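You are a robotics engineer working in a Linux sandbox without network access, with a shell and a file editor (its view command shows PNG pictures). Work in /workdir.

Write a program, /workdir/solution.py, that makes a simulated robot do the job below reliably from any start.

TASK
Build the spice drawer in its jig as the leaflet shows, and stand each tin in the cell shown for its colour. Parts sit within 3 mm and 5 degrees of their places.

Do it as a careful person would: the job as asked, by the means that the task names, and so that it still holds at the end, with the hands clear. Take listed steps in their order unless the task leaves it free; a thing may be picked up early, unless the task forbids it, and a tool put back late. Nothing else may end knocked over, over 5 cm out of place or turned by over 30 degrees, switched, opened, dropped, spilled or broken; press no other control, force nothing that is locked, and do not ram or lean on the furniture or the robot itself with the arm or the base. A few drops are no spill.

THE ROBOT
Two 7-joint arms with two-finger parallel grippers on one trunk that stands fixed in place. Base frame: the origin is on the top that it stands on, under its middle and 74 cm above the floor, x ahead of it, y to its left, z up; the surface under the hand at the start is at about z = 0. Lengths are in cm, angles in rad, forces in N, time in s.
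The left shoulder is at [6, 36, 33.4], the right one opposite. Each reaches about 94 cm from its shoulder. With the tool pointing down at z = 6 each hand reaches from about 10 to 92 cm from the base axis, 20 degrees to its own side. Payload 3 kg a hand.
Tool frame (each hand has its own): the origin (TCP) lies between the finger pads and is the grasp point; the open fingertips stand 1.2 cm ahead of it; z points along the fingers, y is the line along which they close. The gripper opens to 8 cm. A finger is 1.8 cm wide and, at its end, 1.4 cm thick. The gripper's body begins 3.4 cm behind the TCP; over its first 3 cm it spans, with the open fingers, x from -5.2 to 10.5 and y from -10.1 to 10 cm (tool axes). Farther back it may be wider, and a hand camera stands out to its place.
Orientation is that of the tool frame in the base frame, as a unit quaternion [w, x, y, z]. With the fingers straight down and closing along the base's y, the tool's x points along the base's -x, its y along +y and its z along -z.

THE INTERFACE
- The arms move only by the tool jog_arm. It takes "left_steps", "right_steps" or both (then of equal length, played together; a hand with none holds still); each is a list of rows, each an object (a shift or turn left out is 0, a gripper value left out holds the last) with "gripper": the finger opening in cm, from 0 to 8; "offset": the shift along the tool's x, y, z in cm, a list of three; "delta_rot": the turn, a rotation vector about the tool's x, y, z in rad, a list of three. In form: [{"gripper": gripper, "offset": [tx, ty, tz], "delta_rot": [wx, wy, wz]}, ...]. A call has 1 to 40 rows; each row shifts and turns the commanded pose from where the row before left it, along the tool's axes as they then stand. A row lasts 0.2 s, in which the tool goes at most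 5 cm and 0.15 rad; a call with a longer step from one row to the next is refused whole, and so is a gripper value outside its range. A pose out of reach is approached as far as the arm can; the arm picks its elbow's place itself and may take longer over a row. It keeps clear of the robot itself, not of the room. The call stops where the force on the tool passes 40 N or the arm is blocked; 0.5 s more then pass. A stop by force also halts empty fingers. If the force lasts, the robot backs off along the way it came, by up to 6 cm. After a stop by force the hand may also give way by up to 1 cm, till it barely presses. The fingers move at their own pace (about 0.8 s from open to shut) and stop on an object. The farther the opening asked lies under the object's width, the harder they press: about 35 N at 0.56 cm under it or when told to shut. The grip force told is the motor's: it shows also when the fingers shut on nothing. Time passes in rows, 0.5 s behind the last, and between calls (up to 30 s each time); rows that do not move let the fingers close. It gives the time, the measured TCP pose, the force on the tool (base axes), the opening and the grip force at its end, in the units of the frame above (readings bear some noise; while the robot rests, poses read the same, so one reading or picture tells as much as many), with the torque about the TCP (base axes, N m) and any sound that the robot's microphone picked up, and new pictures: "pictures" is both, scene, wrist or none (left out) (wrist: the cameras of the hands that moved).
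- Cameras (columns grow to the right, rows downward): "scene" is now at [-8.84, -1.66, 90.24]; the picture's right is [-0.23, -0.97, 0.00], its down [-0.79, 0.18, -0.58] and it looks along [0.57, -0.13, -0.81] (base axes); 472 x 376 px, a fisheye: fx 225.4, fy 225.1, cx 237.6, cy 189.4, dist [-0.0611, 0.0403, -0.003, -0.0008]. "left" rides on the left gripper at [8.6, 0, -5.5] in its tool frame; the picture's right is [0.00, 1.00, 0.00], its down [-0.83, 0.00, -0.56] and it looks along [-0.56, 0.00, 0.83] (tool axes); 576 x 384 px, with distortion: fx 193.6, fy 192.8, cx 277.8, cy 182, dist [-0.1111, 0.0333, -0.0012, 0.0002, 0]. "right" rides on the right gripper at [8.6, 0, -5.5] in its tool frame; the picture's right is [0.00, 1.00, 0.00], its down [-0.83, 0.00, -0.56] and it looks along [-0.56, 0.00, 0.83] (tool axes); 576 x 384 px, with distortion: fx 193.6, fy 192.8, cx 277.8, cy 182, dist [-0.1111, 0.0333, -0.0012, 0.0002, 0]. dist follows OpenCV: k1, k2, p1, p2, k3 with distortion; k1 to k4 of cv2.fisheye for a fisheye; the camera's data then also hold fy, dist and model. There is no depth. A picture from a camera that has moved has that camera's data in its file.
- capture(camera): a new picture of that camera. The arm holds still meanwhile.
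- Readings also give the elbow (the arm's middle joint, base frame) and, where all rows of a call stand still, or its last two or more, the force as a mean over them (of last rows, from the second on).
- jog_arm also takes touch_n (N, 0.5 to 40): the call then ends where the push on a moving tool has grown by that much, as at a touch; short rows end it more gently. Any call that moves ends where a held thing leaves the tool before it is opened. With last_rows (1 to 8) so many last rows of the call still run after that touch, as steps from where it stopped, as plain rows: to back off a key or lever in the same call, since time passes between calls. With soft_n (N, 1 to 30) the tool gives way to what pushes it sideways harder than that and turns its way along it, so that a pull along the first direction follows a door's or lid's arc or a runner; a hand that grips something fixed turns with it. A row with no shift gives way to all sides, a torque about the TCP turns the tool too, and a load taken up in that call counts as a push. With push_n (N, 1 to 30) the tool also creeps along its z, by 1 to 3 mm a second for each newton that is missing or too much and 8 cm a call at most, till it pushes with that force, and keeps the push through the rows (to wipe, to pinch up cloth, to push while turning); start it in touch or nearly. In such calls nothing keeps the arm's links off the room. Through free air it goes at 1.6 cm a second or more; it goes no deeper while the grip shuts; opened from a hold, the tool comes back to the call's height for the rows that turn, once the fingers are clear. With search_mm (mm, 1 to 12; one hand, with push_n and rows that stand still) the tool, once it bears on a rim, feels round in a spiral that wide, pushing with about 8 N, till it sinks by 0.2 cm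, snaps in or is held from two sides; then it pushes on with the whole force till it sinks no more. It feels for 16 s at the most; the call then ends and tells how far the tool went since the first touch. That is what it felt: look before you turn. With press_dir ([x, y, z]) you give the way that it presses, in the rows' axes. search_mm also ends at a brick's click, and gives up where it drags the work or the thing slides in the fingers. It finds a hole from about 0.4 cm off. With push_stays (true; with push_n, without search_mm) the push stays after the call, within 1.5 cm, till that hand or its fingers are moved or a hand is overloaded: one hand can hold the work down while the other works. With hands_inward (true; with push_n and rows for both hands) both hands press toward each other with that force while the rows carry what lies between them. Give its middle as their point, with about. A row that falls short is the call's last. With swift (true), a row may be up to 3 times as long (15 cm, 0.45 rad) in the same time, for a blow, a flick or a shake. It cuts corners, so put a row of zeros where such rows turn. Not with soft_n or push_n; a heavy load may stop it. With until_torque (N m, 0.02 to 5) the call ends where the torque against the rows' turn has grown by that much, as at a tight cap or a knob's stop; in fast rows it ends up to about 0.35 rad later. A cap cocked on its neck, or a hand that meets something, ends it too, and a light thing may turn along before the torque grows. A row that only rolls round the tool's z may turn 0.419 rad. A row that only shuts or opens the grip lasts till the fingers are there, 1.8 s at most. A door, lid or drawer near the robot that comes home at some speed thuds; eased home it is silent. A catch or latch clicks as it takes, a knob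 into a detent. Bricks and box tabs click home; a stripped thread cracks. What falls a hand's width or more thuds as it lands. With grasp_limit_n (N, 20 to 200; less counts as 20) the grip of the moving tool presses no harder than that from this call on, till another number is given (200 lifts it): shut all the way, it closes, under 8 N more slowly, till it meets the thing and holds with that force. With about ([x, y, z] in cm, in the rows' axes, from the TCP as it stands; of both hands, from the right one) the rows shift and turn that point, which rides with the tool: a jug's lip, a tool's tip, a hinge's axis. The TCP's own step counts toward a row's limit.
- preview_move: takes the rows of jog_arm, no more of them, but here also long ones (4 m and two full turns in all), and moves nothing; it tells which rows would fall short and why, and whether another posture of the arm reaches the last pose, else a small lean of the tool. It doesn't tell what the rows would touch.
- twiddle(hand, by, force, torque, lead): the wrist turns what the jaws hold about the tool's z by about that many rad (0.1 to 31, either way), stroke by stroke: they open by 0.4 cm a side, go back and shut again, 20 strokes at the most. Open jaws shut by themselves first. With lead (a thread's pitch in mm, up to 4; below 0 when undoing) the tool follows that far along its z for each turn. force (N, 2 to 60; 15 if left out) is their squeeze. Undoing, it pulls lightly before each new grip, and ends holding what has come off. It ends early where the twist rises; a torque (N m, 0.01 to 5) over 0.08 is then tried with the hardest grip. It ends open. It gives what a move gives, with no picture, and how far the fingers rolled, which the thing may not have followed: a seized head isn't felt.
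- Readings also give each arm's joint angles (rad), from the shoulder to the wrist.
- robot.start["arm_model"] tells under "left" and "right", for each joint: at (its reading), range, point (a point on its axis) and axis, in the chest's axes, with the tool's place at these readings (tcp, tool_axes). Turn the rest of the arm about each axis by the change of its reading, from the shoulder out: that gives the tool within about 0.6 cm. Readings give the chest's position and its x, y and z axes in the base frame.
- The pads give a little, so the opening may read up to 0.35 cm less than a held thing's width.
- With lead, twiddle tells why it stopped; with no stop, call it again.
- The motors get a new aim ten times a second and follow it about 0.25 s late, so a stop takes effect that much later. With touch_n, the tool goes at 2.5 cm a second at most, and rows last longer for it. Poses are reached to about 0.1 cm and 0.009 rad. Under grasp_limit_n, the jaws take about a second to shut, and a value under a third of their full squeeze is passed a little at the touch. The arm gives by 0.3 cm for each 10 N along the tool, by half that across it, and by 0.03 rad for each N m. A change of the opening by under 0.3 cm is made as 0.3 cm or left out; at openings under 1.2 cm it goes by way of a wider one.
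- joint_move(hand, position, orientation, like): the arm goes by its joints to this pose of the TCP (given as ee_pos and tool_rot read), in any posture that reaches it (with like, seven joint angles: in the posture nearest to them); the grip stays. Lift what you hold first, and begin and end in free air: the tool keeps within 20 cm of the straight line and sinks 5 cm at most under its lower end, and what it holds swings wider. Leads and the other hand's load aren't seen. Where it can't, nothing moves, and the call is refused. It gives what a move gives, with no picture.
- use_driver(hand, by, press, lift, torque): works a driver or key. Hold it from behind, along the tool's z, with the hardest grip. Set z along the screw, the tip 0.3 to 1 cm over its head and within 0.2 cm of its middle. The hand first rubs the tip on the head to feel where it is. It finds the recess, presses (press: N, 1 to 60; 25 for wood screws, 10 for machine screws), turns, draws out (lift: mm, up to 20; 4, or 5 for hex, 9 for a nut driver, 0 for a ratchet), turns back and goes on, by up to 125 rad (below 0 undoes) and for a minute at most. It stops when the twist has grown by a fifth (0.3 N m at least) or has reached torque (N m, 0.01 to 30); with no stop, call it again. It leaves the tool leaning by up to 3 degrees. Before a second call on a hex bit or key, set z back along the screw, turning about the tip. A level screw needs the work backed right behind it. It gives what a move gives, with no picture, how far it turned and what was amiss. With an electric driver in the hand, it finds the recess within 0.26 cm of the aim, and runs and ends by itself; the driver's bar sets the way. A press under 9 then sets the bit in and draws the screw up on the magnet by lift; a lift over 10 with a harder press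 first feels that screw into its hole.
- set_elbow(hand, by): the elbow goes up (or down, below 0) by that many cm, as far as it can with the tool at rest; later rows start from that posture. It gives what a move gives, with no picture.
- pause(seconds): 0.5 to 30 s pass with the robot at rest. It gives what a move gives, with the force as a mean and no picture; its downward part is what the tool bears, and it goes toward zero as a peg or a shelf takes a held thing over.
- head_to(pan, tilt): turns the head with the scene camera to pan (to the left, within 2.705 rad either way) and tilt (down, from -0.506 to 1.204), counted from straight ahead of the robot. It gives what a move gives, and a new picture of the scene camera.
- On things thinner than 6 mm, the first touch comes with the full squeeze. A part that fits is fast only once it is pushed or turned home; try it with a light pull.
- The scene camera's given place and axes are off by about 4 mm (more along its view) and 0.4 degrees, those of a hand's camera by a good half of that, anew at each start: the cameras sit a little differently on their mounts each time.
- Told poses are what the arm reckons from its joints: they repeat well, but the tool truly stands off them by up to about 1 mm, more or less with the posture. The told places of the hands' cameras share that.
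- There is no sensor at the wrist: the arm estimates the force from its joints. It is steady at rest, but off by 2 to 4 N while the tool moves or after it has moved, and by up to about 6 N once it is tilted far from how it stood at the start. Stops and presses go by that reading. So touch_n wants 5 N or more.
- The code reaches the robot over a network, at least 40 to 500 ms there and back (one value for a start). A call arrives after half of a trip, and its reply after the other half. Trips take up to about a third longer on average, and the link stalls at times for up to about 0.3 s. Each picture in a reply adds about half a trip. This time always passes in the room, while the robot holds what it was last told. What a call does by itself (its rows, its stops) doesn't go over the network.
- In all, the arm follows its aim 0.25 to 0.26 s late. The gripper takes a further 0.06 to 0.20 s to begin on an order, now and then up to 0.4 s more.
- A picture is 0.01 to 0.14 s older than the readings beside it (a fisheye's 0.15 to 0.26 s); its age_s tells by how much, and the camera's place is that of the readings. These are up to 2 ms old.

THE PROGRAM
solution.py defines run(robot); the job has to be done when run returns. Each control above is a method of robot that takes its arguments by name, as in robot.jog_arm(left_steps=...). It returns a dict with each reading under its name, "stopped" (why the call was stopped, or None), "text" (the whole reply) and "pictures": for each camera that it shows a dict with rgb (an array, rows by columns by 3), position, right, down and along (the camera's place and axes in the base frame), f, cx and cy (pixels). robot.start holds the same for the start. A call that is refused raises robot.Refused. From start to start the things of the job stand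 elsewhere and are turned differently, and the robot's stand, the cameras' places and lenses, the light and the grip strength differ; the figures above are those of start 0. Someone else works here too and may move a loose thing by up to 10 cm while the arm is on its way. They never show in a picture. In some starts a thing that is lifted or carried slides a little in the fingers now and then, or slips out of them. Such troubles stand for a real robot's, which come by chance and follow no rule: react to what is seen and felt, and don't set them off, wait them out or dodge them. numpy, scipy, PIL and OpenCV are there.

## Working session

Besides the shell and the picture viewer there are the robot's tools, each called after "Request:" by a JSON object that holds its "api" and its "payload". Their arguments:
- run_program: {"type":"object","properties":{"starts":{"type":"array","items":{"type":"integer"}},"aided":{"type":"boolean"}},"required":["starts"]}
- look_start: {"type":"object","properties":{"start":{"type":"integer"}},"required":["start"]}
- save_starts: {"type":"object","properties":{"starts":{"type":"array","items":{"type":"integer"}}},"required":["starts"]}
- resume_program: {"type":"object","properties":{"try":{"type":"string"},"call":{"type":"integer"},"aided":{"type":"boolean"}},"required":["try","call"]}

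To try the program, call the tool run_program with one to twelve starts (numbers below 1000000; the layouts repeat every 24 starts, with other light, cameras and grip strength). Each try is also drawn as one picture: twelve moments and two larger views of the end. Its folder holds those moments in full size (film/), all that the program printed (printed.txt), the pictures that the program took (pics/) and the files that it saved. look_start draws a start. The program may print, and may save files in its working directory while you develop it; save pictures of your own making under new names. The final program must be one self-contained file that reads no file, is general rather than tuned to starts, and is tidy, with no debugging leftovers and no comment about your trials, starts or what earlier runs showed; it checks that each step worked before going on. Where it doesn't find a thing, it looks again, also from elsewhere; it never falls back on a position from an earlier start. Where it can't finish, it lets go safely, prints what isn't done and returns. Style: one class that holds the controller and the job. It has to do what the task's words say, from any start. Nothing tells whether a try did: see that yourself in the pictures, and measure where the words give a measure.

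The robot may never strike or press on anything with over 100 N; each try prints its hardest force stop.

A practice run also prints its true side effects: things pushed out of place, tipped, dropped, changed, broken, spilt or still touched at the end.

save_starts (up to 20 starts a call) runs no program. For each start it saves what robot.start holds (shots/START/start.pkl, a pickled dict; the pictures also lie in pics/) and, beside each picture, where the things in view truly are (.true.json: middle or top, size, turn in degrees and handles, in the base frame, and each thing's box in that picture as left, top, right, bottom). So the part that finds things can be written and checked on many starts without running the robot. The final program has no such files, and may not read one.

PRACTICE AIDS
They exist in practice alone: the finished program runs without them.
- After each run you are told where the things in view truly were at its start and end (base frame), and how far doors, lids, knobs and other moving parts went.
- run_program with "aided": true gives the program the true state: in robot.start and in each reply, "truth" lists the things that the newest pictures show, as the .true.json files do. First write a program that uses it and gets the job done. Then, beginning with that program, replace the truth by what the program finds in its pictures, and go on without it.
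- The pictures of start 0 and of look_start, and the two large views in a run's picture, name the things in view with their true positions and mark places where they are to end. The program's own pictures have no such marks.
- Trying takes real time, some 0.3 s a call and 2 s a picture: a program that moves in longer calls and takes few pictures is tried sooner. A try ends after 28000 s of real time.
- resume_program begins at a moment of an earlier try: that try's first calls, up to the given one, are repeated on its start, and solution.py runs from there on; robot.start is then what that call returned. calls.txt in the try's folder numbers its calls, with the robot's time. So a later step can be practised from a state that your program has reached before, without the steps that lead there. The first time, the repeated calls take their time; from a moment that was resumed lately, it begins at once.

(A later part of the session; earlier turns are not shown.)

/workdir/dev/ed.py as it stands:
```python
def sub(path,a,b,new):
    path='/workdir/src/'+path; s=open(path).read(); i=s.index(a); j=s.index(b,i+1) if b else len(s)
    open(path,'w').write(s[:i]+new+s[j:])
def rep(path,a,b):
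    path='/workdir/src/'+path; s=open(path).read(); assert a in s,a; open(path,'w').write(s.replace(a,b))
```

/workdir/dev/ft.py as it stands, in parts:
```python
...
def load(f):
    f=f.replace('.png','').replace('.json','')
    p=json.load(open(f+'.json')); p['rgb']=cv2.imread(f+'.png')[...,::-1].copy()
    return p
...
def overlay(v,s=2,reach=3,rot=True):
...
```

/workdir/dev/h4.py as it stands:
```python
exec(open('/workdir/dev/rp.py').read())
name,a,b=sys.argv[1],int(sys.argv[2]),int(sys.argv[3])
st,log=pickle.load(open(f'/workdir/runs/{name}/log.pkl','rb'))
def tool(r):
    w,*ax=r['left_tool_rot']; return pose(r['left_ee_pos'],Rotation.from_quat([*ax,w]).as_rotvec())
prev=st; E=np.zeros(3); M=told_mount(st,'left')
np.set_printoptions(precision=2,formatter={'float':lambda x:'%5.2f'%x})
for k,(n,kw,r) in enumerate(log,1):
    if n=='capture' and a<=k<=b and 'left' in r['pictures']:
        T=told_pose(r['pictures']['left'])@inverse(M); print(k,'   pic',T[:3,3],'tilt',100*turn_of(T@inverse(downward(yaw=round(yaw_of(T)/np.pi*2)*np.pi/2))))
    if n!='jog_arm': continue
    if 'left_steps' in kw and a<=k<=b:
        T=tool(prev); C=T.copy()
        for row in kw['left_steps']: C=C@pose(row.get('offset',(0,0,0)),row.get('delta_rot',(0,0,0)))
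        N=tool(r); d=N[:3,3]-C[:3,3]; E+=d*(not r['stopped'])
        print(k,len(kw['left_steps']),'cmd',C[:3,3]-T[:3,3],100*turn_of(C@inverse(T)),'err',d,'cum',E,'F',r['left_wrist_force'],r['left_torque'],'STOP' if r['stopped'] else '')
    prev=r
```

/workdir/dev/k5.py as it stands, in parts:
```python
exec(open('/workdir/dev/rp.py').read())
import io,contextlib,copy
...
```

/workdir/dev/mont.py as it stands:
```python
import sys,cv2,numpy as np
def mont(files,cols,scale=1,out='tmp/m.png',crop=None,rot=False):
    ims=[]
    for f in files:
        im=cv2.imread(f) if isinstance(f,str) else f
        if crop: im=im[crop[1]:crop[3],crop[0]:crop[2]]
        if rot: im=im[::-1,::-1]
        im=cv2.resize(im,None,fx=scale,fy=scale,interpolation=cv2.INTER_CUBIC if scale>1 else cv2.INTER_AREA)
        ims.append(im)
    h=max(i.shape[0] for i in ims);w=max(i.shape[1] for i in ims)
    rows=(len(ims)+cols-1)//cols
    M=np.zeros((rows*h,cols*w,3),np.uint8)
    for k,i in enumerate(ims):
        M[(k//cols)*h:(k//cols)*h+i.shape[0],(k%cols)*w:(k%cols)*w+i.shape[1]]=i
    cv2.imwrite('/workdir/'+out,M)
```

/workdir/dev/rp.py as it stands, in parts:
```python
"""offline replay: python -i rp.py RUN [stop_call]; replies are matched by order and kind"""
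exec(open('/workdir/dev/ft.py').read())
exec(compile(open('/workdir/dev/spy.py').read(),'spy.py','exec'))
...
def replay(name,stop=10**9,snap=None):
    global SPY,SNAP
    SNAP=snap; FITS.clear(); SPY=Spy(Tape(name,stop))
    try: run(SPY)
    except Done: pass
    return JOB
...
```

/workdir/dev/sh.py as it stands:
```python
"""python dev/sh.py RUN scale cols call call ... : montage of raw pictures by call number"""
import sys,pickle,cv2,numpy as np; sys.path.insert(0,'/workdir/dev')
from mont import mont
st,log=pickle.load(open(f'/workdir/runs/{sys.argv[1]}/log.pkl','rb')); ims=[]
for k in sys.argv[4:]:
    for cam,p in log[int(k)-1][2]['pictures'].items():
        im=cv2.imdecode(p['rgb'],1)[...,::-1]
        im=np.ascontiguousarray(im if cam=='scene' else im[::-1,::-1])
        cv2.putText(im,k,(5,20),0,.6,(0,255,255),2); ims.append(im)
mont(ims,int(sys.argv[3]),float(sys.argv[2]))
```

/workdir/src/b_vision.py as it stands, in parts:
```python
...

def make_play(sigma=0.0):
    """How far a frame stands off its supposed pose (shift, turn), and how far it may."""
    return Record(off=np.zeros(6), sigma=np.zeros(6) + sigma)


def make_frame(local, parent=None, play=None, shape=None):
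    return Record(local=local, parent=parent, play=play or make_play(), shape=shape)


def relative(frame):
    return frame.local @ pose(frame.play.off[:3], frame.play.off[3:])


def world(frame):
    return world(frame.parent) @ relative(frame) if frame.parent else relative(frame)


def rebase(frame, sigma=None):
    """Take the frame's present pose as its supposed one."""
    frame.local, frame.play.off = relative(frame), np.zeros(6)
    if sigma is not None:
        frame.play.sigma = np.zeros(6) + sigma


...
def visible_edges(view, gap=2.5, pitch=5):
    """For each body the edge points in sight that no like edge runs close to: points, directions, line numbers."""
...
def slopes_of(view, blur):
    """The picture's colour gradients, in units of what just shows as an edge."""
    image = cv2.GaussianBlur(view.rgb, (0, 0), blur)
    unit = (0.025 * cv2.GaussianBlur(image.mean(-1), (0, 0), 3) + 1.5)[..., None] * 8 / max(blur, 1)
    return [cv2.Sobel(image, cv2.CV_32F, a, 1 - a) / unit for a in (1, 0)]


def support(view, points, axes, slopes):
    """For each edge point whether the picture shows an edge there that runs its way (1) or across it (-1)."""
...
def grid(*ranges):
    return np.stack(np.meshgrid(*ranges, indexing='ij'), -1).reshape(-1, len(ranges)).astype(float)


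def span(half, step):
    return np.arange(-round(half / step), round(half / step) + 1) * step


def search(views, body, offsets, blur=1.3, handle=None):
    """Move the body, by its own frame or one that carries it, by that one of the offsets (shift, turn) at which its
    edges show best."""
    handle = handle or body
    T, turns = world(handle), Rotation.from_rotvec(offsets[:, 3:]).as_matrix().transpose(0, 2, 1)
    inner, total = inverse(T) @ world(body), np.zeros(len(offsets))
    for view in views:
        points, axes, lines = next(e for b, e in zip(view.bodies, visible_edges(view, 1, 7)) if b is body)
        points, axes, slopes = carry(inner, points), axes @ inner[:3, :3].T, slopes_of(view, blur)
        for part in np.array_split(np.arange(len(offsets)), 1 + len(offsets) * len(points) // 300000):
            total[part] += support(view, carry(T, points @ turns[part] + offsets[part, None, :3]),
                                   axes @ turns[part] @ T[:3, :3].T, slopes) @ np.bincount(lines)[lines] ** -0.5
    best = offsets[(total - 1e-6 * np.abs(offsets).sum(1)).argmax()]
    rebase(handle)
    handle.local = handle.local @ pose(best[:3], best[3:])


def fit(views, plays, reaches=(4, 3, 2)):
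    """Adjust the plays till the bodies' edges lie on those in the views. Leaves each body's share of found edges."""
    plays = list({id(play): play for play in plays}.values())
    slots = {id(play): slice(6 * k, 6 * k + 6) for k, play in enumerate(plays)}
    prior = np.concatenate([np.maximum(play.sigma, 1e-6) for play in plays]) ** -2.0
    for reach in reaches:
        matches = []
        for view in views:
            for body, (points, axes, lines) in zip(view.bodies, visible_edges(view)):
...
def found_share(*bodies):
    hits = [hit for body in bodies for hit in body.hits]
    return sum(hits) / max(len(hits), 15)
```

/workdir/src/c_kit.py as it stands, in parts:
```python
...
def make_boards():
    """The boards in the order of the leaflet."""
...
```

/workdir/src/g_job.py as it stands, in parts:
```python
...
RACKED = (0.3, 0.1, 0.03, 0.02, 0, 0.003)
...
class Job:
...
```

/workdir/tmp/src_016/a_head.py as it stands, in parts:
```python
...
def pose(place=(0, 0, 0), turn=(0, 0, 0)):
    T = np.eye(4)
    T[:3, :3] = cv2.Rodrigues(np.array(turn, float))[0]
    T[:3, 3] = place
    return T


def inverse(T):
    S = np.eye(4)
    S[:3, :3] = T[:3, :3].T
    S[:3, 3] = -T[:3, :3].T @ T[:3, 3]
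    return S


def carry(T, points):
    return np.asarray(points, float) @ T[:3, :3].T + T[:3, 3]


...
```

```bash
cd /workdir && python dev/h4.py 017_start6 119 127; python dev/sh.py 017_start6 1.1 3 112 120 122 124; python - <<'EOF'
import cv2,glob
print(sorted(glob.glob('/workdir/runs/017_start6/film/*')), cv2.imread('/workdir/runs/017_start6/film.png').shape)
EOF
```

```text
119 6 cmd [-0.03 -0.03  0.02] [-0.30  0.30 -0.40] err [-0.04 -0.01  0.07] cum [-0.04 -0.01  0.07] F [-0.9, -0.5, -2.4] [0.03, 0.04, 0.12] 
120    pic [47.69 -3.11 10.92] tilt [-0.64 -0.33 -0.89]
121 12 cmd [ 0.01  0.00 -1.41] [ 0.00  0.00  0.00] err [ 0.02  0.11  0.06] cum [-0.02  0.10  0.13] F [-2.9, 4.3, 2.3] [-0.09, -0.05, 0.05] 
122    pic [47.73 -3.00  9.54] tilt [-1.18  0.01 -0.72]
123 24 cmd [ 0.00 -0.00 -4.73] [ 0.00  0.00  0.00] err [ 0.02  0.07  4.39] cum [-0.02  0.10  0.13] F [-2.2, 2.9, -0.8] [0.24, -0.03, -0.07] STOP
124    pic [47.75 -2.96  9.21] tilt [-0.53  0.31 -0.51]
125 16 cmd [-0.00 -0.00  6.30] [ 0.00  0.00  0.00] err [-0.15  0.41 -0.74] cum [-0.17  0.51 -0.61] F [-3.4, 14.7, -13.2] [-0.03, 0.05, -0.2] 
127 16 cmd [-9.77 28.56 -4.65] [-0.61 -1.42 157.90] err [ 8.52 -17.86  6.10] cum [-0.17  0.51 -0.61] F [-0.7, -0.9, -0.7] [0.11, -0.07, -0.03] STOP
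['/workdir/runs/017_start6/film/00_0s.png', '/workdir/runs/017_start6/film/01_10s.png', '/workdir/runs/017_start6/film/02_28s.png', '/workdir/runs/017_start6/film/03_40s.png', '/workdir/runs/017_start6/film/04_62s.png', '/workdir/runs/017_start6/film/05_100s.png', '/workdir/runs/017_start6/film/06_119s.png', '/workdir/runs/017_start6/film/07_139s.png', '/workdir/runs/017_start6/film/08_164s.png', '/workdir/runs/017_start6/film/09_186s.png', '/workdir/runs/017_start6/film/10_219s.png', '/workdir/runs/017_start6/film/11_243s.png'] (1000, 1280, 3)
```

View /workdir/runs/017_start6/film.png

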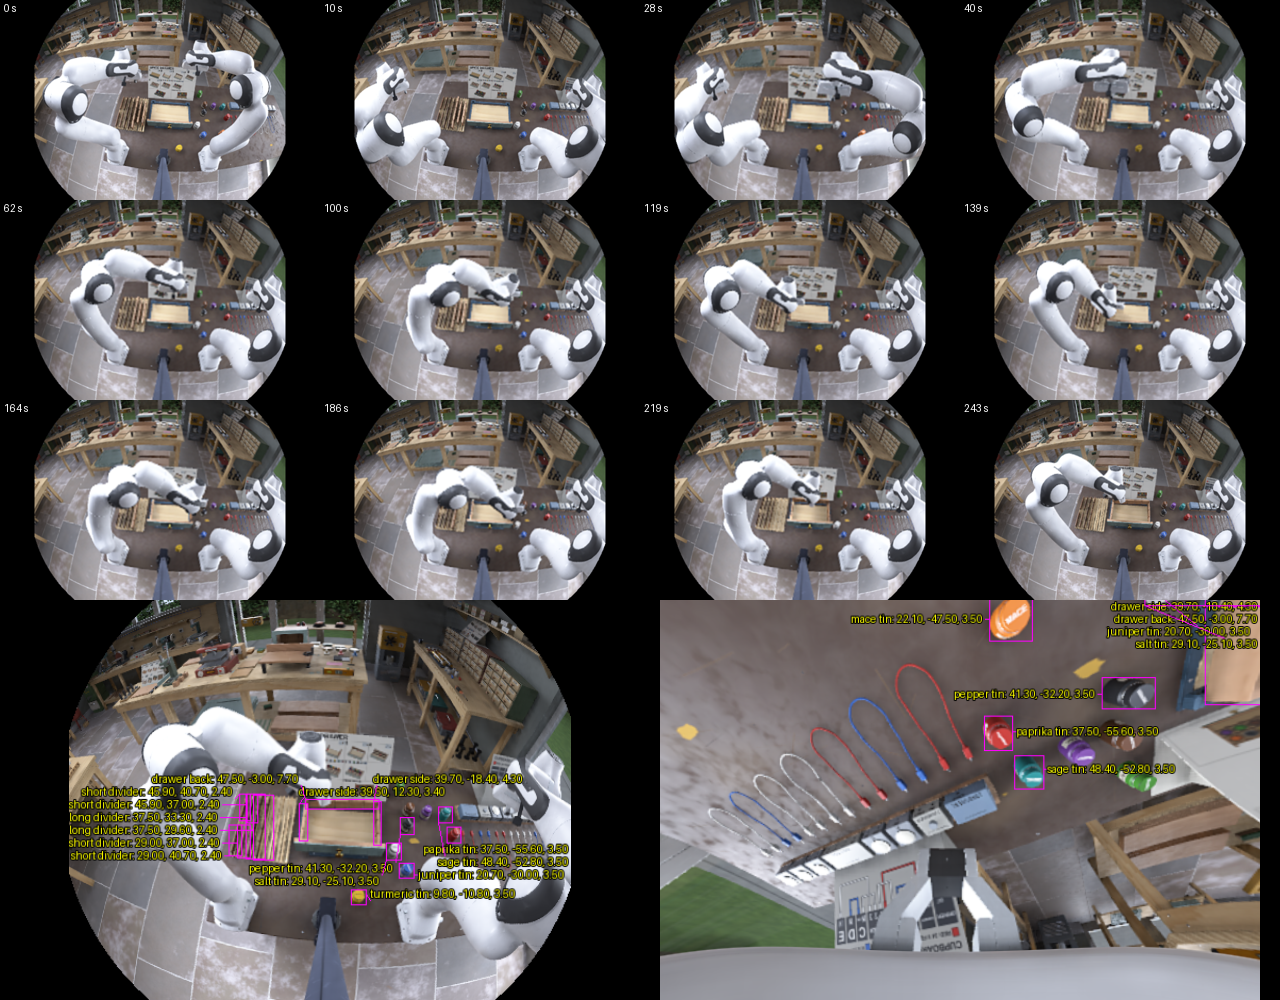

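```bash
cd /workdir/dev && python - <<'EOF'
import sys,pickle,cv2,numpy as np
from mont import mont
ims=[]
for run,ks in (('017_start6',(112,120,122,124)),('016_start6',(118,124,126,128))):
  st,log=pickle.load(open(f'/workdir/runs/{run}/log.pkl','rb'))
  for k in ks:
    im=cv2.imdecode(log[k-1][2]['pictures']['left']['rgb'],1)[::-1,::-1,::-1]
    ims.append(np.ascontiguousarray(im[40:384,220:380]) if k not in(112,118) else np.ascontiguousarray(im[40:384,220:380]))
mont(ims,8,1.55)
EOF
```

```text
(no output)
```

View /workdir/tmp/m.png

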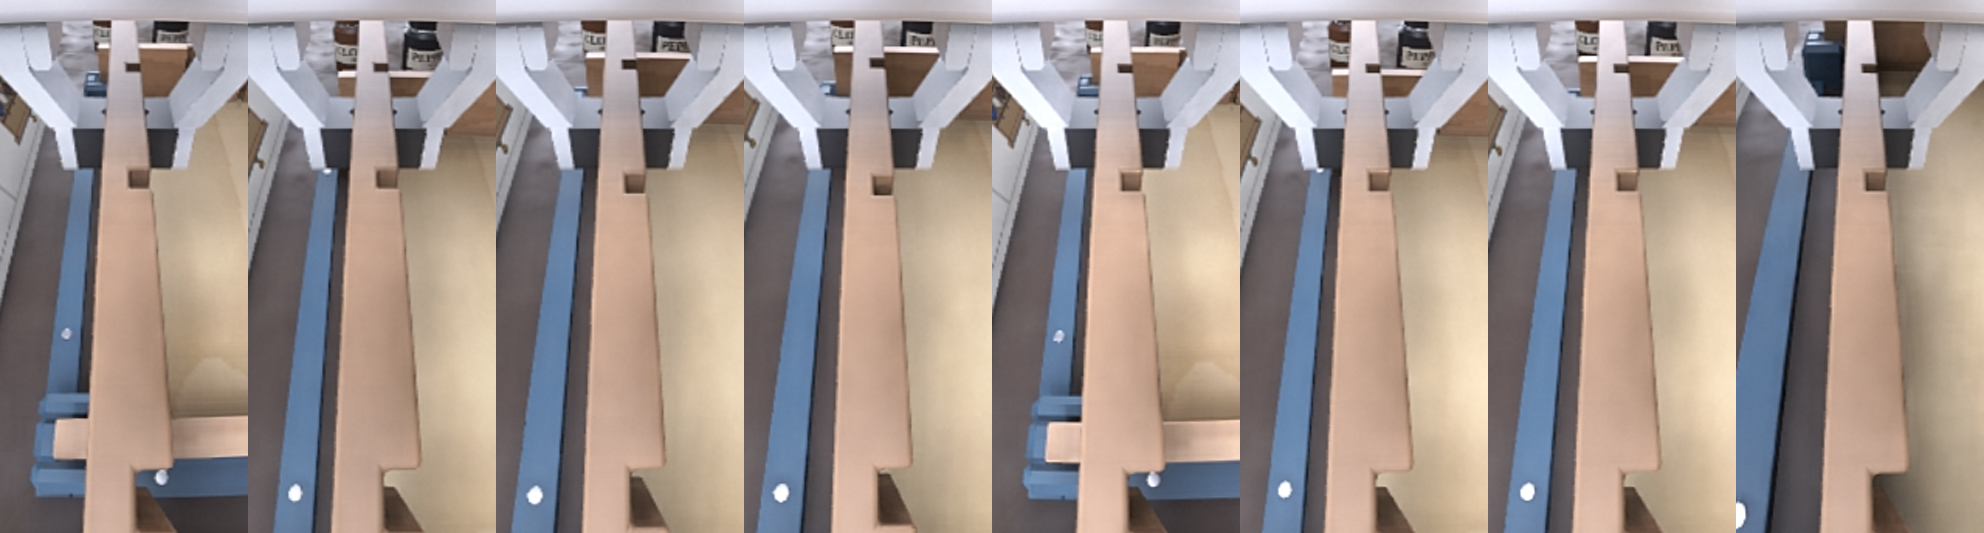

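```bash
cd /workdir && sed -n '/#1[12][0-9] /p' runs/017_start0/trace.txt | cut -c1-190; python dev/h4.py 017_start0 118 128; echo; sed -n '/#20[0-9] \|#21[0-9] /p' runs/017_start8/trace.txt | cut -c1-190; python dev/h4.py 017_start8 204 214
```

```text
     #111 slip 0.02 sh 0.96 [-0.01  0.01  0.04] tcp [38.48  1.7  13.89]
  #111 held 1 [ 0.03 -0.05 -0.01] mnt [ 0.09  0.   -0.01] jig [ 0.02  0.02 -0.01 -0.05 -0.02  0.74] sh 0.98 0.92 tcp [38.48  1.7  13.89] miss [ 0.04 -0.05  8.46  0.03 -0.14 -0.87]
     #113 slip 0.02 sh 0.95 [ 0.    0.   -0.13] tcp [38.78  1.77 13.14]
  #113 held 2 [ 0.02 -0.05  0.03] mnt [ 0.09  0.   -0.01] jig [ 0.01  0.03  0.01 -0.07 -0.07  0.87] sh 0.95 0.91 tcp [38.78  1.77 13.14] miss [ 0.31  0.01  7.74  0.08 -0.03 -0.12]
     #115 slip 0.03 sh 0.95 [-0.01  0.01 -0.09] tcp [38.67  1.77 11.87]
  #115 ENTER right side 8.2 [0.25 0.  ] True [1.7, -0.4, -0.3]
     #117 slip 0.02 sh 0.97 [-0.01  0.02 -0.04] tcp [38.74  1.8   8.59]
  #117 held 1 [ 0.   -0.05  0.04] mnt [ 0.09  0.   -0.01] jig [ 0.08  0.04 -0.01  0.07 -0.12  0.74] sh 0.98 0.98 tcp [38.74  1.8   8.59] miss [ 0.21  0.03  3.23  0.01  0.02 -0.  ]
     #119 slip 0.02 sh 0.97 [-0.    0.01 -0.05] tcp [38.54  1.76  8.6 ]
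  #119 held 2 [ 0.   -0.04  0.08] mnt [ 0.09  0.01 -0.02] jig [ 0.08  0.03 -0.04  0.08 -0.27  0.78] sh 0.96 0.98 tcp [38.54  1.76  8.6 ] miss [ 0.02  0.01  3.26 -0.04  0.21 -0.07]
     #121 slip 0.01 sh 0.93 [0.01 0.01 0.02] tcp [38.52  1.76  7.26]
  #121 ENTER right side 3.7 [0.05 0.  ] True [0.3, -1.5, 1.1]
  #122 STOP stopped in row 8 (left hand): the force on the tool changed by as much as was asked; the commanded pose now li [38.39, 1.71, 6.32] [-1.6, -0.9, 2.0]
     #123 slip 0.74 sh 0.89 [-0.04  0.02 -5.96] tcp [38.39  1.71  6.32]
  #123 INSERT right side (0, 0) False
  #127 STOP stopped in row 17 (left hand): the force on the tool changed by as much as was asked; the commanded pose now l [36.86, 42.13, 6.28] [0.4, -0.6, 1.3]
118 6 cmd [-0.16 -0.03  0.02] [ 0.00  0.00  0.00] err [-0.04 -0.01 -0.01] cum [-0.04 -0.01 -0.01] F [2.1, -1.8, 0.3] [0.21, 0.2, 0.08] 
119    pic [38.52  1.75  8.59] tilt [ 0.04 -0.15  0.81]
120 11 cmd [ 0.01  0.00 -1.36] [ 0.00  0.00  0.00] err [-0.03 -0.00  0.02] cum [-0.07 -0.01  0.01] F [0.3, -1.5, 1.1] [0.22, 0.09, 0.03] 
121    pic [38.53  1.75  7.25] tilt [ 0.05 -0.14  0.81]
122 13 cmd [ 0.00  0.00 -2.42] [ 0.00  0.00  0.00] err [-0.13 -0.05  1.48] cum [-0.07 -0.01  0.01] F [-1.6, -0.9, 2.0] [0.2, -0.07, 0.15] STOP
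123    pic [38.42  1.70  6.32] tilt [ 0.46 -0.95  0.73]
124 23 cmd [-0.00 -0.00  9.18] [ 0.00  0.00  0.00] err [ 0.16  0.06 -0.01] cum [ 0.09  0.06 -0.00] F [-1.4, -1.5, -1.1] [0.2, -0.12, 0.09] 
126 18 cmd [-1.66 40.40 -5.35] [-0.81  1.20 -0.40] err [-0.05 -0.03 -0.15] cum [ 0.04  0.03 -0.15] F [-0.3, -0.2, -0.3] [0.09, 0.01, 0.2] 
127 22 cmd [-0.00  0.00 -5.40] [ 0.00  0.00  0.00] err [ 0.02 -0.01  1.69] cum [ 0.04  0.03 -0.15] F [0.4, -0.6, 1.3] [0.16, 0.16, 0.1] STOP
128 1 cmd [ 0.00  0.00  0.00] [ 0.00  0.00  0.00] err [-0.12  0.03  0.01] cum [-0.08  0.06 -0.14] F [0.5, -1.4, 1.0] [0.22, 0.09, 0.14] 

  #201 seated rear long divider T long di [36.2, 7.0, 2.6] y-90.0 t0 [0.8, 4.4] t 288.4
#205 == front long divider racked [32.37 43.29  0.58] [-0.01 -0.   -0.02  0.21  0.   -0.14] share 0.95 T long di [32.5, 43.3, 2.4] y0.0 t0 [0.6, 4.2]
  #211 STOP stopped in row 1 (left hand): the force on the tool passed its limit at 40 N (the readings are from after the  [42.86, 43.26, 3.53] [-0.1, -1.1, -1.1]
#217 == front long divider racked [36.38 43.23  0.6 ] [ 0.   -0.06 -0.   -0.29 -0.   -0.38] share 0.96 T long di [36.5, 43.3, 2.4] y0.0 t0 [0.6, 4.2]
204 15 cmd [ 2.83 36.14 -2.88] [-0.43 -0.67 157.10] err [-0.07  0.02 -0.11] cum [-0.07  0.02 -0.11] F [-0.6, -0.7, -0.7] [0.1, 0.0, -0.49] 
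205    pic [38.88 43.26  7.96] tilt [-0.26  0.32  0.80]
206 1 cmd [ 0.02  0.06 -2.11] [ 0.20 -0.40 -0.90] err [ 0.01  0.03  0.08] cum [-0.06  0.06 -0.03] F [-1.1, 0.2, -1.2] [-0.08, -0.18, -0.3] 
207 5 cmd [-0.01 -0.03 -2.38] [ 0.00  0.60  0.10] err [-0.02 -0.03 -0.04] cum [-0.08  0.03 -0.07] F [-0.8, 0.1, -1.8] [0.09, 0.0, -0.3] 
208 1 cmd [ 0.00  0.00  0.00] [ 0.00  0.00  0.00] err [ 0.00  0.00  0.00] cum [-0.08  0.03 -0.07] F [-1.7, -0.4, -0.9] [-0.01, -0.17, -0.3] 
209 1 cmd [ 0.00  0.00  0.15] [ 0.00  0.00  0.00] err [-0.02 -0.01 -0.01] cum [-0.10  0.02 -0.08] F [-0.8, 0.0, -3.0] [0.1, -0.15, -0.15] 
210 8 cmd [ 4.00  0.00  0.00] [ 0.00  0.00  0.00] err [ 0.01  0.02 -0.00] cum [-0.09  0.03 -0.08] F [-0.7, -1.4, -1.5] [0.23, -0.03, -0.28] 
211 1 cmd [-0.00 -0.00 -0.14] [ 0.00  0.00  0.00] err [ 0.02  0.00 -0.01] cum [-0.09  0.03 -0.08] F [-0.1, -1.1, -1.1] [0.01, -0.12, -0.43] STOP
212 1 cmd [ 0.00  0.00  0.00] [ 0.00  0.00  0.00] err [ 0.00  0.00  0.00] cum [-0.09  0.03 -0.08] F [-0.1, -1.1, -1.1] [0.01, -0.09, -0.43] 
213 3 cmd [-0.00 -0.00  4.00] [ 0.00  0.00  0.00] err [-0.03 -0.04 -0.01] cum [-0.12 -0.00 -0.09] F [0.1, -1.7, -1.1] [0.27, -0.05, -0.32] 
214 1 cmd [ 0.00  0.00  0.00] [ 0.00  0.00  0.00] err [ 0.02  0.01 -0.01] cum [-0.10  0.01 -0.10] F [-0.1, -1.6, -0.7] [0.29, -0.1, -0.32] 
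```

```bash
cd /workdir && sed -n '/== short divider 3/,/seated short divider 3/p' runs/017_start0/trace.txt | cut -c1-180 | grep -v "slip 0.[01]" | head -32; sed -n '/== short divider 1/,/seated short divider 1/p' runs/017_start8/trace.txt | cut -c1-180| head -30
```

```text
#314 == short divider 3 racked [28.13 56.99  0.68] [ 0.09  0.05 -0.    0.5   0.   -0.08] share 0.72 T short d [29.0, 57.0, 2.4] y0.0 t0 [0.6, 4.2]
  #318 held 1 [0.01 0.03 0.  ] mnt [ 0.1 -0.   0. ] jig [ 0.06 -0.01  0.01  0.16  0.24  0.06] sh 0.79 0.00 tcp [30.35 56.97  3.66]
  #322 held 1 [-0.01  0.09  0.01] mnt [ 0.09 -0.01  0.01] jig [ 0.1  -0.02 -0.   -0.01  0.12  0.  ] sh 0.79 0.92 tcp [42.88 20.02 10.07] miss [-0.09  0.05  6.34  0.35 -0.24 -0.35]
     #324 slip 0.62 sh 0.87 [-0.64  0.13  2.21] tcp [42.84 19.96  9.24]
  #324 held 1 [0.02 0.07 0.03] mnt [ 0.1  -0.02  0.01] jig [ 0.13 -0.01  0.01  0.06  0.12 -0.  ] sh 0.87 0.91 tcp [42.84 19.96  9.24] miss [ 0.49  0.02  5.44  0.32  2.06 -0.44]
  #326 held 2 [0.01 0.11 0.04] mnt [ 0.09 -0.02  0.01] jig [ 0.13 -0.02  0.01  0.03  0.14  0.04] sh 0.87 0.92 tcp [42.2  19.93  9.36] miss [-0.11 -0.02  5.57 -0.08  0.56  0.27]
  #328 held 3 [0.01 0.12 0.04] mnt [ 0.09 -0.02  0.01] jig [ 0.13 -0.03  0.    0.02  0.14  0.06] sh 0.86 0.92 tcp [42.15 19.94  9.39] miss [-0.14 -0.02  5.6  -0.25 -0.28  0.28]
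  #329 STOP stopped in row 12 (left hand): the force on the tool changed by as much as was asked; the commanded pose now l [42.21, 19.9, 8.41] [0.3, -0.3, 2.1]
     #330 slip 0.71 sh 0.90 [-0.12 -0.06 -8.  ] tcp [42.21 19.9   8.41]
  #330 ENTER short divider 3 6.0 [-0.1  0. ] False [0.3, -0.3, 2.1]
  #330 INSERT short divider 3 (0, 0) False
  #334 STOP stopped in row 22 (left hand): the force on the tool changed by as much as was asked; the commanded pose now l [30.57, 56.98, 3.64] [-0.4, -2.4, 0.6]
#340 == short divider 3 racked [29.04 57.01  0.62] [-0.01 -0.02  0.    0.04 -0.   -0.09] share 0.66 T short d [29.2, 57.0, 2.4] y0.0 t0 [0.6, 4.2]
  #344 held 1 [-0.  0.  0.] mnt [0.1 0.  0. ] jig [ 0.13 -0.03  0.    0.02  0.14  0.06] sh 0.87 0.00 tcp [31.19 57.01  3.65]
  #348 held 1 [-0.    0.03  0.  ] mnt [ 0.1  -0.01  0.  ] jig [ 0.13  0.01  0.01  0.08  0.13 -0.05] sh 0.91 0.93 tcp [42.58 19.93 10.12] miss [-0.16 -0.    6.3   0.09 -0.02  0.19]
  #350 held 2 [-0.01  0.05  0.01] mnt [ 0.1  -0.01  0.  ] jig [ 0.14  0.    0.01  0.07  0.13 -0.02] sh 0.90 0.92 tcp [42.71 19.96  9.41] miss [-0.08  0.    5.61  0.21 -0.01  0.19]
  #352 ENTER short divider 3 6.0 [-0.1  0. ] True [-0.2, -1.3, 0.9]
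  #354 held 1 [-0.01  0.03 -0.  ] mnt [ 0.11 -0.02  0.01] jig [ 0.14 -0.02  0.04  0.12  0.07 -0.03] sh 0.97 0.88 tcp [42.63 19.93  5.88] miss [-0.14 -0.    2.06  0.11 -0.04  0.3 ]
  #356 held 2 [-0.01  0.05 -0.01] mnt [ 0.11 -0.02  0.01] jig [ 0.15 -0.02  0.04  0.14  0.09 -0.07] sh 0.79 0.88 tcp [42.8  19.95  5.98] miss [ 0.01  0.01  2.16 -0.36  0.2  -0.14]
     #358 slip 0.21 sh 0.82 [ 0.   -0.15 -1.2 ] tcp [42.79 19.95  6.02]
  #358 held 3 [-0.01  0.11 -0.  ] mnt [ 0.1  -0.02  0.01] jig [ 0.17 -0.01  0.02  0.05  0.07 -0.11] sh 0.89 0.90 tcp [42.79 19.95  6.02] miss [-0.02  0.02  2.26 -0.27  0.23 -0.18]
     #360 slip 0.28 sh 1.00 [ 0.01 -0.26 -0.37] tcp [42.84 19.95  4.56]
  #360 ENTER short divider 3 2.6 [0 0] True [0.1, -0.6, 1.1]
  #361 STOP stopped in row 7 (left hand): the force on the tool changed by as much as was asked; the commanded pose now li [42.87, 19.94, 3.93] [1.0, -0.4, 1.9]
     #362 slip 0.34 sh 0.99 [ 0.01 -0.23 -2.29] tcp [42.87 19.94  3.93]
  #362 INSERT short divider 3 (0, 0) False
  #366 STOP stopped in row 22 (left hand): the force on the tool changed by as much as was asked; the commanded pose now l [31.07, 57.04, 3.63] [-0.7, -0.9, 0.7]
#372 == short divider 3 racked [28.94 56.96  0.64] [-0.01 -0.08 -0.01 -1.25  0.   -0.01] share 0.71 T short d [29.1, 57.1, 2.4] y0.0 t0 [0.6, 4.2]
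  #376 held 1 [0.01 0.04 0.01] mnt [ 0.09 -0.    0.  ] jig [ 0.17 -0.01  0.02  0.05  0.07 -0.11] sh 0.82 0.00 tcp [31.08 56.95  3.61]
  #380 held 1 [0.02 0.08 0.01] mnt [ 0.09 -0.01  0.01] jig [ 0.07 -0.03  0.    0.04  0.11  0.27] sh 0.84 0.91 tcp [42.55 19.88 10.2 ] miss [ 0.04 -0.08  6.53 -0.62 -0.3   0.29]
  #382 held 2 [0.02 0.12 0.02] mnt [ 0.09 -0.02  0.01] jig [ 0.08 -0.05  0.    0.02  0.1   0.32] sh 0.85 0.91 tcp [42.51 20.02  9.3 ] miss [-0.03  0.09  5.65  0.29 -0.48 -0.64]
  #384 held 3 [0.02 0.13 0.02] mnt [ 0.09 -0.02  0.01] jig [ 0.08 -0.04 -0.    0.02  0.09  0.38] sh 0.85 0.91 tcp [42.59 19.9   9.14] miss [ 0.04 -0.04  5.5   0.49  0.39  0.18]
#249 == short divider 1 racked [40.75 46.92  0.63] [ 0.02 -0.01  0.    0.13  0.    0.02] share 0.94 T short d [40.9, 47.0, 2.4] y0.0 t0 [0.6, 4.2]
  #253 held 1 [-0.02  0.04  0.01] mnt [ 0.16 -0.    0.01] jig [ 0.11  0.04 -0.01  0.1  -0.03  0.04] sh 1.00 0.00 tcp [42.82 46.87  3.59]
     #253 slip 0.07 sh 1.00 [-0.   -0.04  0.3 ] tcp [42.82 46.87  3.59]
     #257 slip 0.15 sh 0.88 [ 0.    0.13 -0.28] tcp [37.51 -2.05 10.08]
  #257 held 1 [-0.02 -0.02  0.  ] mnt [ 0.14  0.   -0.  ] jig [-0.01  0.17 -0.01  0.17  0.03  0.05] sh 0.92 0.91 tcp [37.51 -2.05 10.08] miss [-0.   -0.11  6.26 -0.26 -0.42  0.09]
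     #259 slip 0.16 sh 0.97 [0.   0.14 0.5 ] tcp [37.33 -1.98  9.37]
  #259 held 2 [-0.02 -0.02  0.01] mnt [0.14 0.   0.  ] jig [-0.02  0.2   0.02  0.19  0.13  0.1 ] sh 0.96 0.91 tcp [37.33 -1.98  9.37] miss [-0.16 -0.08  5.56 -0.2  -0.48  0.6 ]
     #261 slip 0.17 sh 0.96 [0.   0.13 0.98] tcp [37.45 -1.91  9.35]
  #261 held 3 [-0.01 -0.02  0.01] mnt [0.15 0.   0.  ] jig [-0.02  0.21  0.02  0.21  0.14  0.15] sh 0.97 0.91 tcp [37.45 -1.91  9.35] miss [-0.08  0.05  5.56  0.35  0.59 -0.29]
     #263 slip 0.14 sh 0.97 [-0.    0.11  0.61] tcp [37.4  -1.96  9.36]
  #263 held 4 [-0.01 -0.02  0.02] mnt [0.15 0.   0.01] jig [-0.03  0.21  0.03  0.23  0.15  0.18] sh 0.98 0.91 tcp [37.4  -1.96  9.36] miss [-0.11 -0.01  5.56  0.51 -0.32 -0.36]
     #265 slip 0.45 sh 0.99 [-0.01  0.09 -3.89] tcp [37.42 -1.94  8.  ]
  #265 ENTER short divider 1 6.0 [-0.1  0. ] False [1.0, -1.3, 0.0]
  #265 INSERT short divider 1 (0, 0) False
  #269 STOP stopped in row 22 (left hand): the force on the tool changed by as much as was asked; the commanded pose now l [42.77, 46.89, 3.55] [1.1, 1.5, 0.2]
#275 == short divider 1 racked [40.72 46.93  0.69] [ 0.01 -0.01 -0.    0.18 -0.   -0.06] share 1.00 T short d [40.9, 46.9, 2.4] y0.0 t0 [0.6, 4.2]
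  #279 held 1 [-0.02  0.05  0.01] mnt [ 0.16 -0.    0.01] jig [-0.03  0.21  0.03  0.23  0.15  0.18] sh 1.00 0.00 tcp [42.8  46.89  3.61]
     #279 slip 0.11 sh 1.00 [ 0.   -0.01  1.03] tcp [42.8  46.89  3.61]
     #283 slip 0.18 sh 0.93 [0.01 0.14 0.79] tcp [37.51 -1.85  9.95]
  #283 held 1 [-0.01 -0.    0.01] mnt [ 0.14 -0.01  0.01] jig [-0.01  0.21  0.04  0.12  0.09  0.01] sh 0.92 0.93 tcp [37.51 -1.85  9.95] miss [-0.01  0.09  6.2  -0.08 -0.29  0.13]
     #285 slip 0.17 sh 0.95 [0.   0.15 0.57] tcp [37.38 -1.92  9.3 ]
  #285 held 2 [-0.01 -0.    0.01] mnt [ 0.15 -0.    0.01] jig [-0.01  0.2   0.03  0.15  0.11  0.08] sh 0.94 0.92 tcp [37.38 -1.92  9.3 ] miss [-0.12 -0.01  5.57 -0.1  -0.33  0.12]
     #287 slip 0.41 sh 0.97 [-0.01  0.18 -2.57] tcp [37.38 -1.92  7.97]
  #287 ENTER short divider 1 6.0 [-0.1  0. ] False [0.4, -0.8, -0.1]
  #287 INSERT short divider 1 (0, 0) False
#297 == short divider 1 racked [40.65 46.89  0.68] [-0.02 -0.01  0.01  0.31 -0.    0.08] share 0.92 T short d [40.8, 47.0, 2.4] y0.0 t0 [0.6, 4.2]
  #301 held 1 [ 0.01  0.02 -0.  ] mnt [ 0.17 -0.    0.  ] jig [-0.01  0.2   0.03  0.15  0.11  0.08] sh 0.99 0.00 tcp [42.71 46.89  3.7 ]
     #301 slip 0.15 sh 0.99 [-0.01 -0.09 -1.14] tcp [42.71 46.89  3.7 ]
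     #305 slip 0.13 sh 0.92 [0.   0.09 0.76] tcp [37.6  -1.87  9.98]
  #305 held 1 [ 0.01 -0.01  0.  ] mnt [ 0.15 -0.01  0.01] jig [-0.    0.21  0.04  0.15  0.08  0.02] sh 0.95 0.90 tcp [37.6  -1.87  9.98] miss [ 0.12  0.1   6.15  0.12 -0.05  0.15]
```

```bash
cd /workdir/dev && cat > k1.py <<'EOF'
exec(open('/workdir/dev/rp.py').read())
import io,contextlib
PH=[]
import copy
_hold=Job.hold; _slip=Job.slip; _sr=Job.sight_racked; _look=Job.look
RK=[]
def fz(self,view):
    v=copy.copy(view); v.bodies=[]; v.screens=[]; v.rgb=view.rgb.astype(np.uint8); v=copy.deepcopy(v); v.n=SPY.n; return v
def hold(self,hand,thing,local):
    PH.append(dict(name=thing.name,local=local,views=[],run=RUN)); return _hold(self,hand,thing,local)
def slip(self,hand,view):
    PH[-1]['views'].append(fz(self,view)); return _slip(self,hand,view)
def look(self,*a,**k):
    v=_look(self,*a,**k); self.last=fz(self,v); return v
def sr(self,board,*a):
    x=relative(board.frame)[0,3]; r=_sr(self,board,*a)
    t=min(SPY.truth,key=lambda t:np.linalg.norm(np.array(t['centre'][:2])-world(board.frame)[:2,3]))
    RK.append(dict(name=board.name,x=x,view=self.last,jig=world(self.jig),truth=t['centre'],run=RUN,others=[(b.name,relative(b.frame)) for b in self.boards if b is not board]))
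    return r
Job.hold=hold; Job.slip=slip; Job.look=look; Job.sight_racked=sr
for RUN in sys.argv[2:]:
    with contextlib.redirect_stdout(io.StringIO()): replay(RUN)
pickle.dump((PH,RK),open(sys.argv[1],'wb')); print(len(PH),len(RK))
EOF
python k1.py ../tmp/ph17a.pkl 017_start6 017_start8 & python k1.py ../tmp/ph17b.pkl 017_start0; wait
cat > k8.py <<'EOF'
exec(open('/workdir/dev/ft.py').read())
RK=pickle.load(open('../tmp/ph17a.pkl','rb'))[1]+pickle.load(open('../tmp/ph17b.pkl','rb'))[1]
B={b.name:b for b in make_boards()}
ims=[]
for r in RK:
    if 'short' not in r['name']: continue
    v=r['view']; v.rgb=v.rgb.astype(np.float32); b=B[r['name']]
    J=make_frame(r['jig']); f=make_frame(pose((r['truth'][0]-(25 if '8' in r['run'] else 30),*b.racked[1:3,3])),J,shape=b.shape); v.bodies=[f]; v.screens=[v.tool]
    v.rgb*=130/np.percentile(v.rgb[100:300,250:350],80)
    im=overlay(v,2.2)[230:800,590:740].copy(); cv2.putText(im,str(v.n),(3,20),0,.6,(0,255,255),2); ims.append(im)
mont(ims,13)
EOF
python k8.py
```

```text
12 14
15 22
```

View /workdir/tmp/m.png

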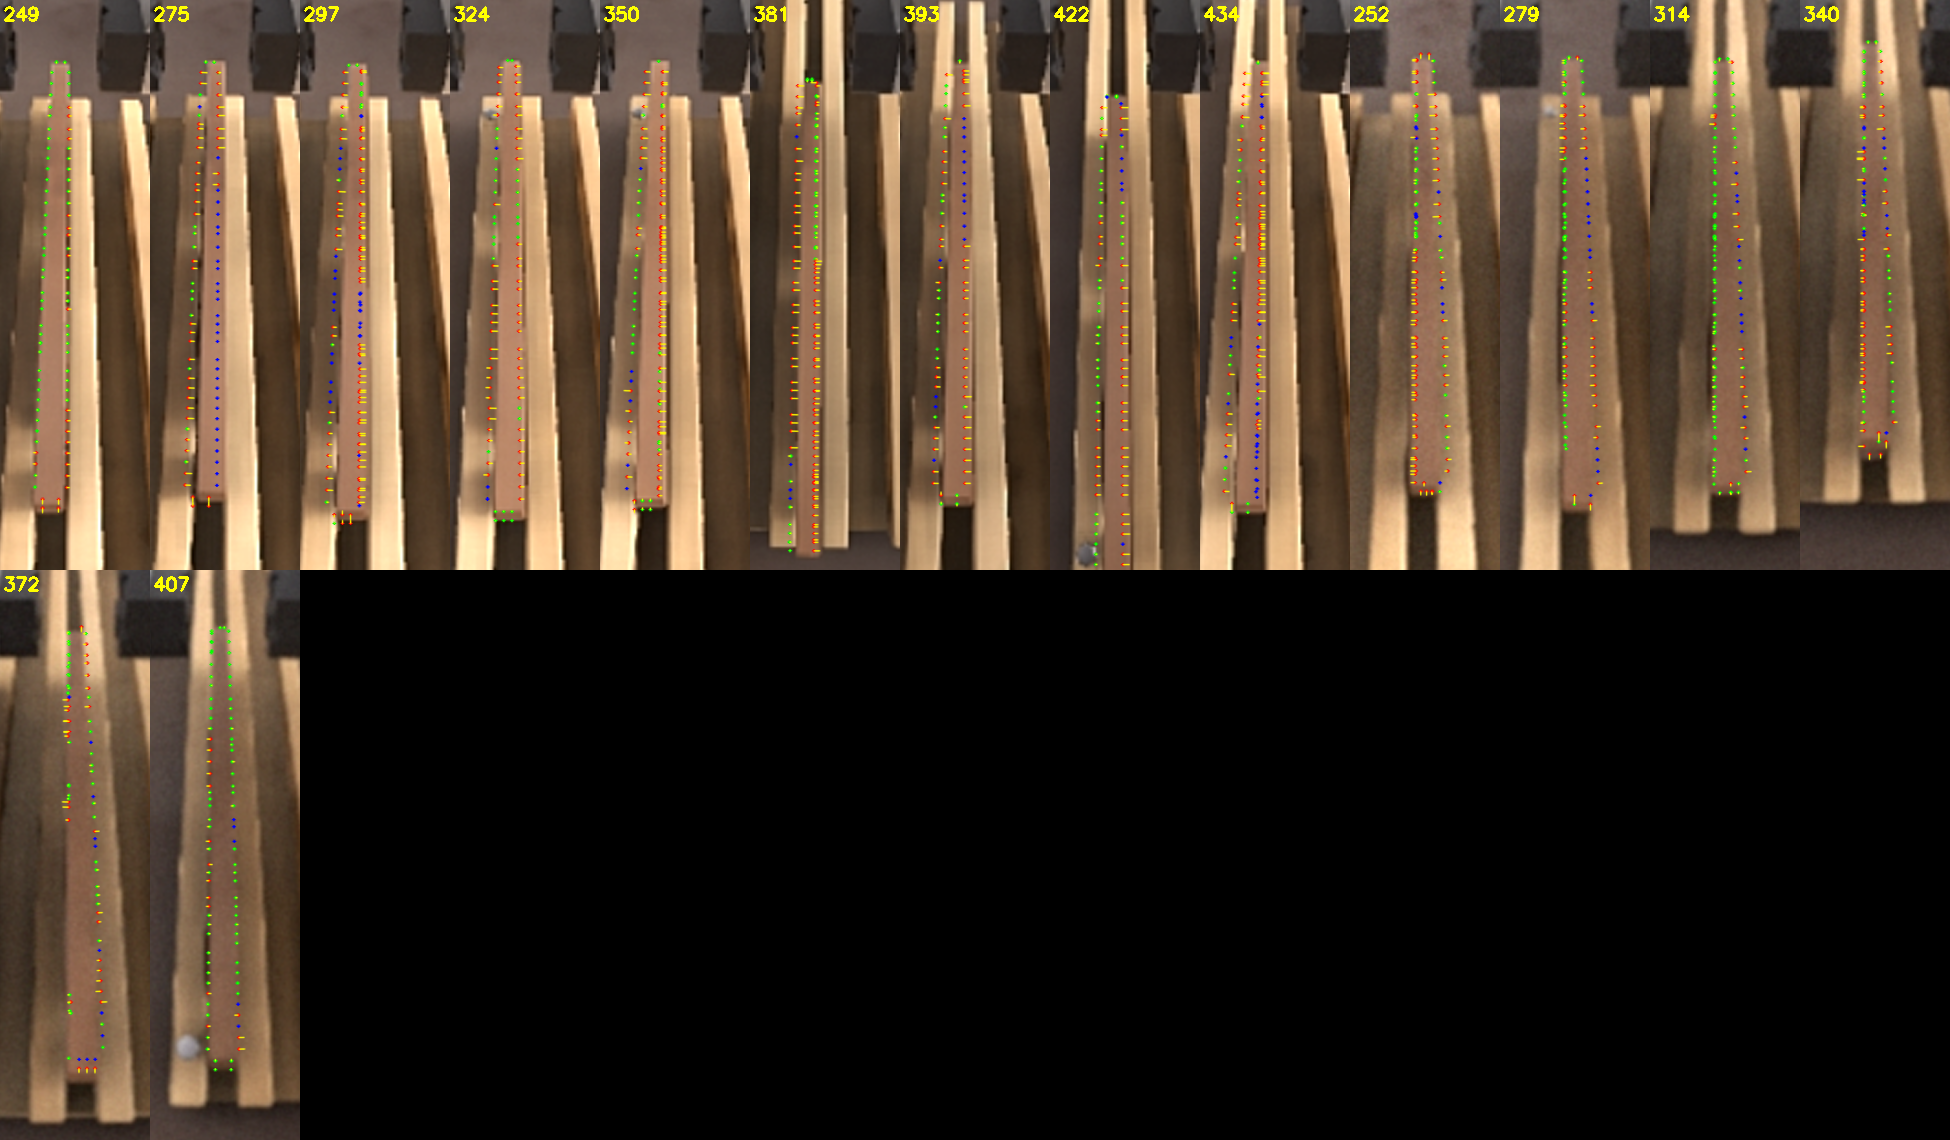

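```bash
cd /workdir/dev && python - <<'EOF'
from ed import *
sub('b_vision.py','def search(','def fit(','''def search(views, body, offsets, blur=1.3, handle=None, sigma=1000.0):
    """Move the body, by its own frame or one that carries it, by that one of the offsets (shift, turn) at which its
    edges show best. Offsets beyond sigma need clear evidence."""
    handle = handle or body
    T, turns = world(handle), Rotation.from_rotvec(offsets[:, 3:]).as_matrix().transpose(0, 2, 1)
    inner, total = inverse(T) @ world(body), -0.4 * np.log1p(((offsets / sigma) ** 2).sum(1))
    for view in views:
        points, axes, lines = next(e for b, e in zip(view.bodies, visible_edges(view, 1, 7)) if b is body)
        points, axes, slopes = carry(inner, points), axes @ inner[:3, :3].T, slopes_of(view, blur)
        for part in np.array_split(np.arange(len(offsets)), 1 + len(offsets) * len(points) // 300000):
            total[part] += support(view, carry(T, points @ turns[part] + offsets[part, None, :3]),
                                   axes @ turns[part] @ T[:3, :3].T, slopes) @ np.bincount(lines)[lines] ** -0.5
    best = offsets[total.argmax()]
    rebase(handle)
    handle.local = handle.local @ pose(best[:3], best[3:])


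''')
rep('b_vision.py','def make_play(','''def crosswise(shape):
    """The shape without the edges that run along its x."""
    keep = np.abs(shape.axes[:, 0]) < 0.9
    return Record(blocks=shape.blocks, points=shape.points[keep], axes=shape.axes[keep], lines=shape.lines[keep])


def make_play(''')
EOF
cat > k9.py <<'EOF'
exec(open('/workdir/dev/ft.py').read())
A=[pickle.load(open(f'../tmp/ph17{k}.pkl','rb')) for k in 'ab']; RK=A[0][1]+A[1][1]
B={b.name:b for b in make_boards()}
np.set_printoptions(precision=2,formatter={'float':lambda x:'%5.2f'%x})
for r in RK:
    v=r['view']; v.rgb=v.rgb.astype(np.float32); b=B[r['name']]; J=make_frame(r['jig']); out=[]
    tx=r['truth'][0]
    for x0,reach in ((r['x'],1.2),(r['x']+.8,1.5),(r['x']-.8,1.5),(r['x']+3,10)):
        f=make_frame(pose((x0,*b.racked[1:3,3])),J,make_play(RACKED),b.shape); v.bodies=[f]; v.screens=[v.tool]
        search([v],f,grid([0],span(.25,.05),[0],[0],[0],[0]),1.0)
        f.shape=crosswise(b.shape); search([v],f,grid(span(reach,.05),[0],[0],[0],[0],[0]),1.0,sigma=reach/3); f.shape=b.shape
        fit([v],[f.play]); out.append(world(f)[0,3]-tx)
        if x0==r['x']: y=world(f)[1,3]-r['truth'][1]; sh=found_share(f)
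    print(r['run'][9:],v.n,b.name[:10].ljust(10),np.array(out),'y %.2f sh %.2f'%(y,sh),'prior %.2f'%(r['x']+r['jig'][0,3]-tx))
EOF
python k9.py
```

```text
6 44 left side  [ 0.24  0.24  0.24  0.24] y 0.01 sh 0.91 prior 0.12
6 75 right side [ 0.20  0.20  0.20  0.20] y -0.06 sh 0.93 prior 0.21
6 104 back       [ 0.19  0.19  0.19  0.19] y -0.02 sh 1.00 prior 0.10
8 44 left side  [-0.15 -0.15 -0.15 -0.15] y -0.09 sh 0.95 prior -0.20
8 56 left side  [-0.16 -0.16 -0.16 -0.16] y -0.12 sh 0.96 prior -0.20
8 87 right side [-0.10 -0.10 -0.10 -0.10] y -0.01 sh 0.93 prior -0.18
8 99 right side [-0.19 -0.19 -0.19 -0.19] y 0.03 sh 0.77 prior -0.06
8 127 back       [-0.16 -0.16 -0.86 -0.16] y 0.00 sh 0.96 prior -0.21
8 139 back       [-0.11 -0.11 -0.11 -0.11] y -0.05 sh 0.97 prior -0.04
8 166 rear long  [-0.13 -0.13 -0.13 -0.13] y 0.03 sh 0.90 prior -0.12
8 178 rear long  [-0.16 -0.16 -0.15  5.86] y 0.04 sh 0.93 prior -0.20
8 205 front long [-0.13 -0.13 -0.13 -0.13] y -0.00 sh 0.95 prior -0.06
8 217 front long [-0.12 -0.12 -0.12  5.89] y -0.08 sh 0.96 prior -0.10
8 249 short divi [-0.15 -0.15 -0.15 -0.15] y -0.10 sh 0.92 prior -0.09
8 275 short divi [-0.18 -0.18 -0.18 -0.18] y 0.01 sh 0.96 prior -0.30
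8 297 short divi [-0.15 -0.15 -0.15 -0.15] y -0.12 sh 0.91 prior -0.03
8 324 short divi [-0.15 -0.15 -0.15 -0.15] y -0.08 sh 0.97 prior -0.18
8 350 short divi [-0.14 -0.14 -0.14 -0.14] y -0.07 sh 0.97 prior -0.18
8 381 short divi [-0.18 -0.18 -0.18 -0.18] y -0.02 sh 0.94 prior -0.19
8 393 short divi [-0.13 -0.13 -0.13 -0.13] y -0.10 sh 0.94 prior -0.27
8 422 short divi [-0.08 -0.08 -0.08 -0.07] y -0.11 sh 0.87 prior -0.20
8 434 short divi [-0.12 -0.12 -0.12 -0.12] y -0.07 sh 0.94 prior -0.14
0 44 left side  [-0.14 -0.14 -0.14 -0.14] y -0.03 sh 0.92 prior -0.14
0 56 left side  [-0.15 -0.15 -0.15 -0.15] y -0.00 sh 0.93 prior -0.13
0 91 right side [-0.13 -0.13 -0.13 -0.13] y 0.03 sh 0.91 prior -0.18
0 103 right side [-0.16 -0.16 -0.16 -0.16] y 0.01 sh 0.94 prior 0.02
0 133 right side [-0.21 -0.16 -0.87 -0.22] y 0.03 sh 0.93 prior -0.11
0 168 back       [-0.09 -0.09 -0.09 -0.09] y -0.00 sh 0.96 prior -0.23
0 193 rear long  [-0.14 -0.14 -0.14  5.84] y -0.06 sh 0.85 prior -0.13
0 220 front long [-0.19 -0.19 -0.19  5.77] y 0.06 sh 0.83 prior -0.06
0 252 short divi [-0.15 -0.15 -0.15  2.69] y 0.05 sh 0.73 prior -0.04
0 279 short divi [-0.15 -0.15 -0.15 -0.15] y 0.10 sh 0.68 prior -0.06
0 314 short divi [-0.15 -0.15 -0.87 12.83] y -0.05 sh 0.82 prior -0.08
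0 340 short divi [-0.16 -0.16 -1.26 -0.16] y 0.01 sh 0.66 prior -0.97
0 372 short divi [-0.16 -0.16 -0.87 12.93] y -0.12 sh 0.73 prior 0.00
0 407 short divi [-0.10 -0.10 -0.10 -0.11] y 0.00 sh 0.77 prior -0.20
```

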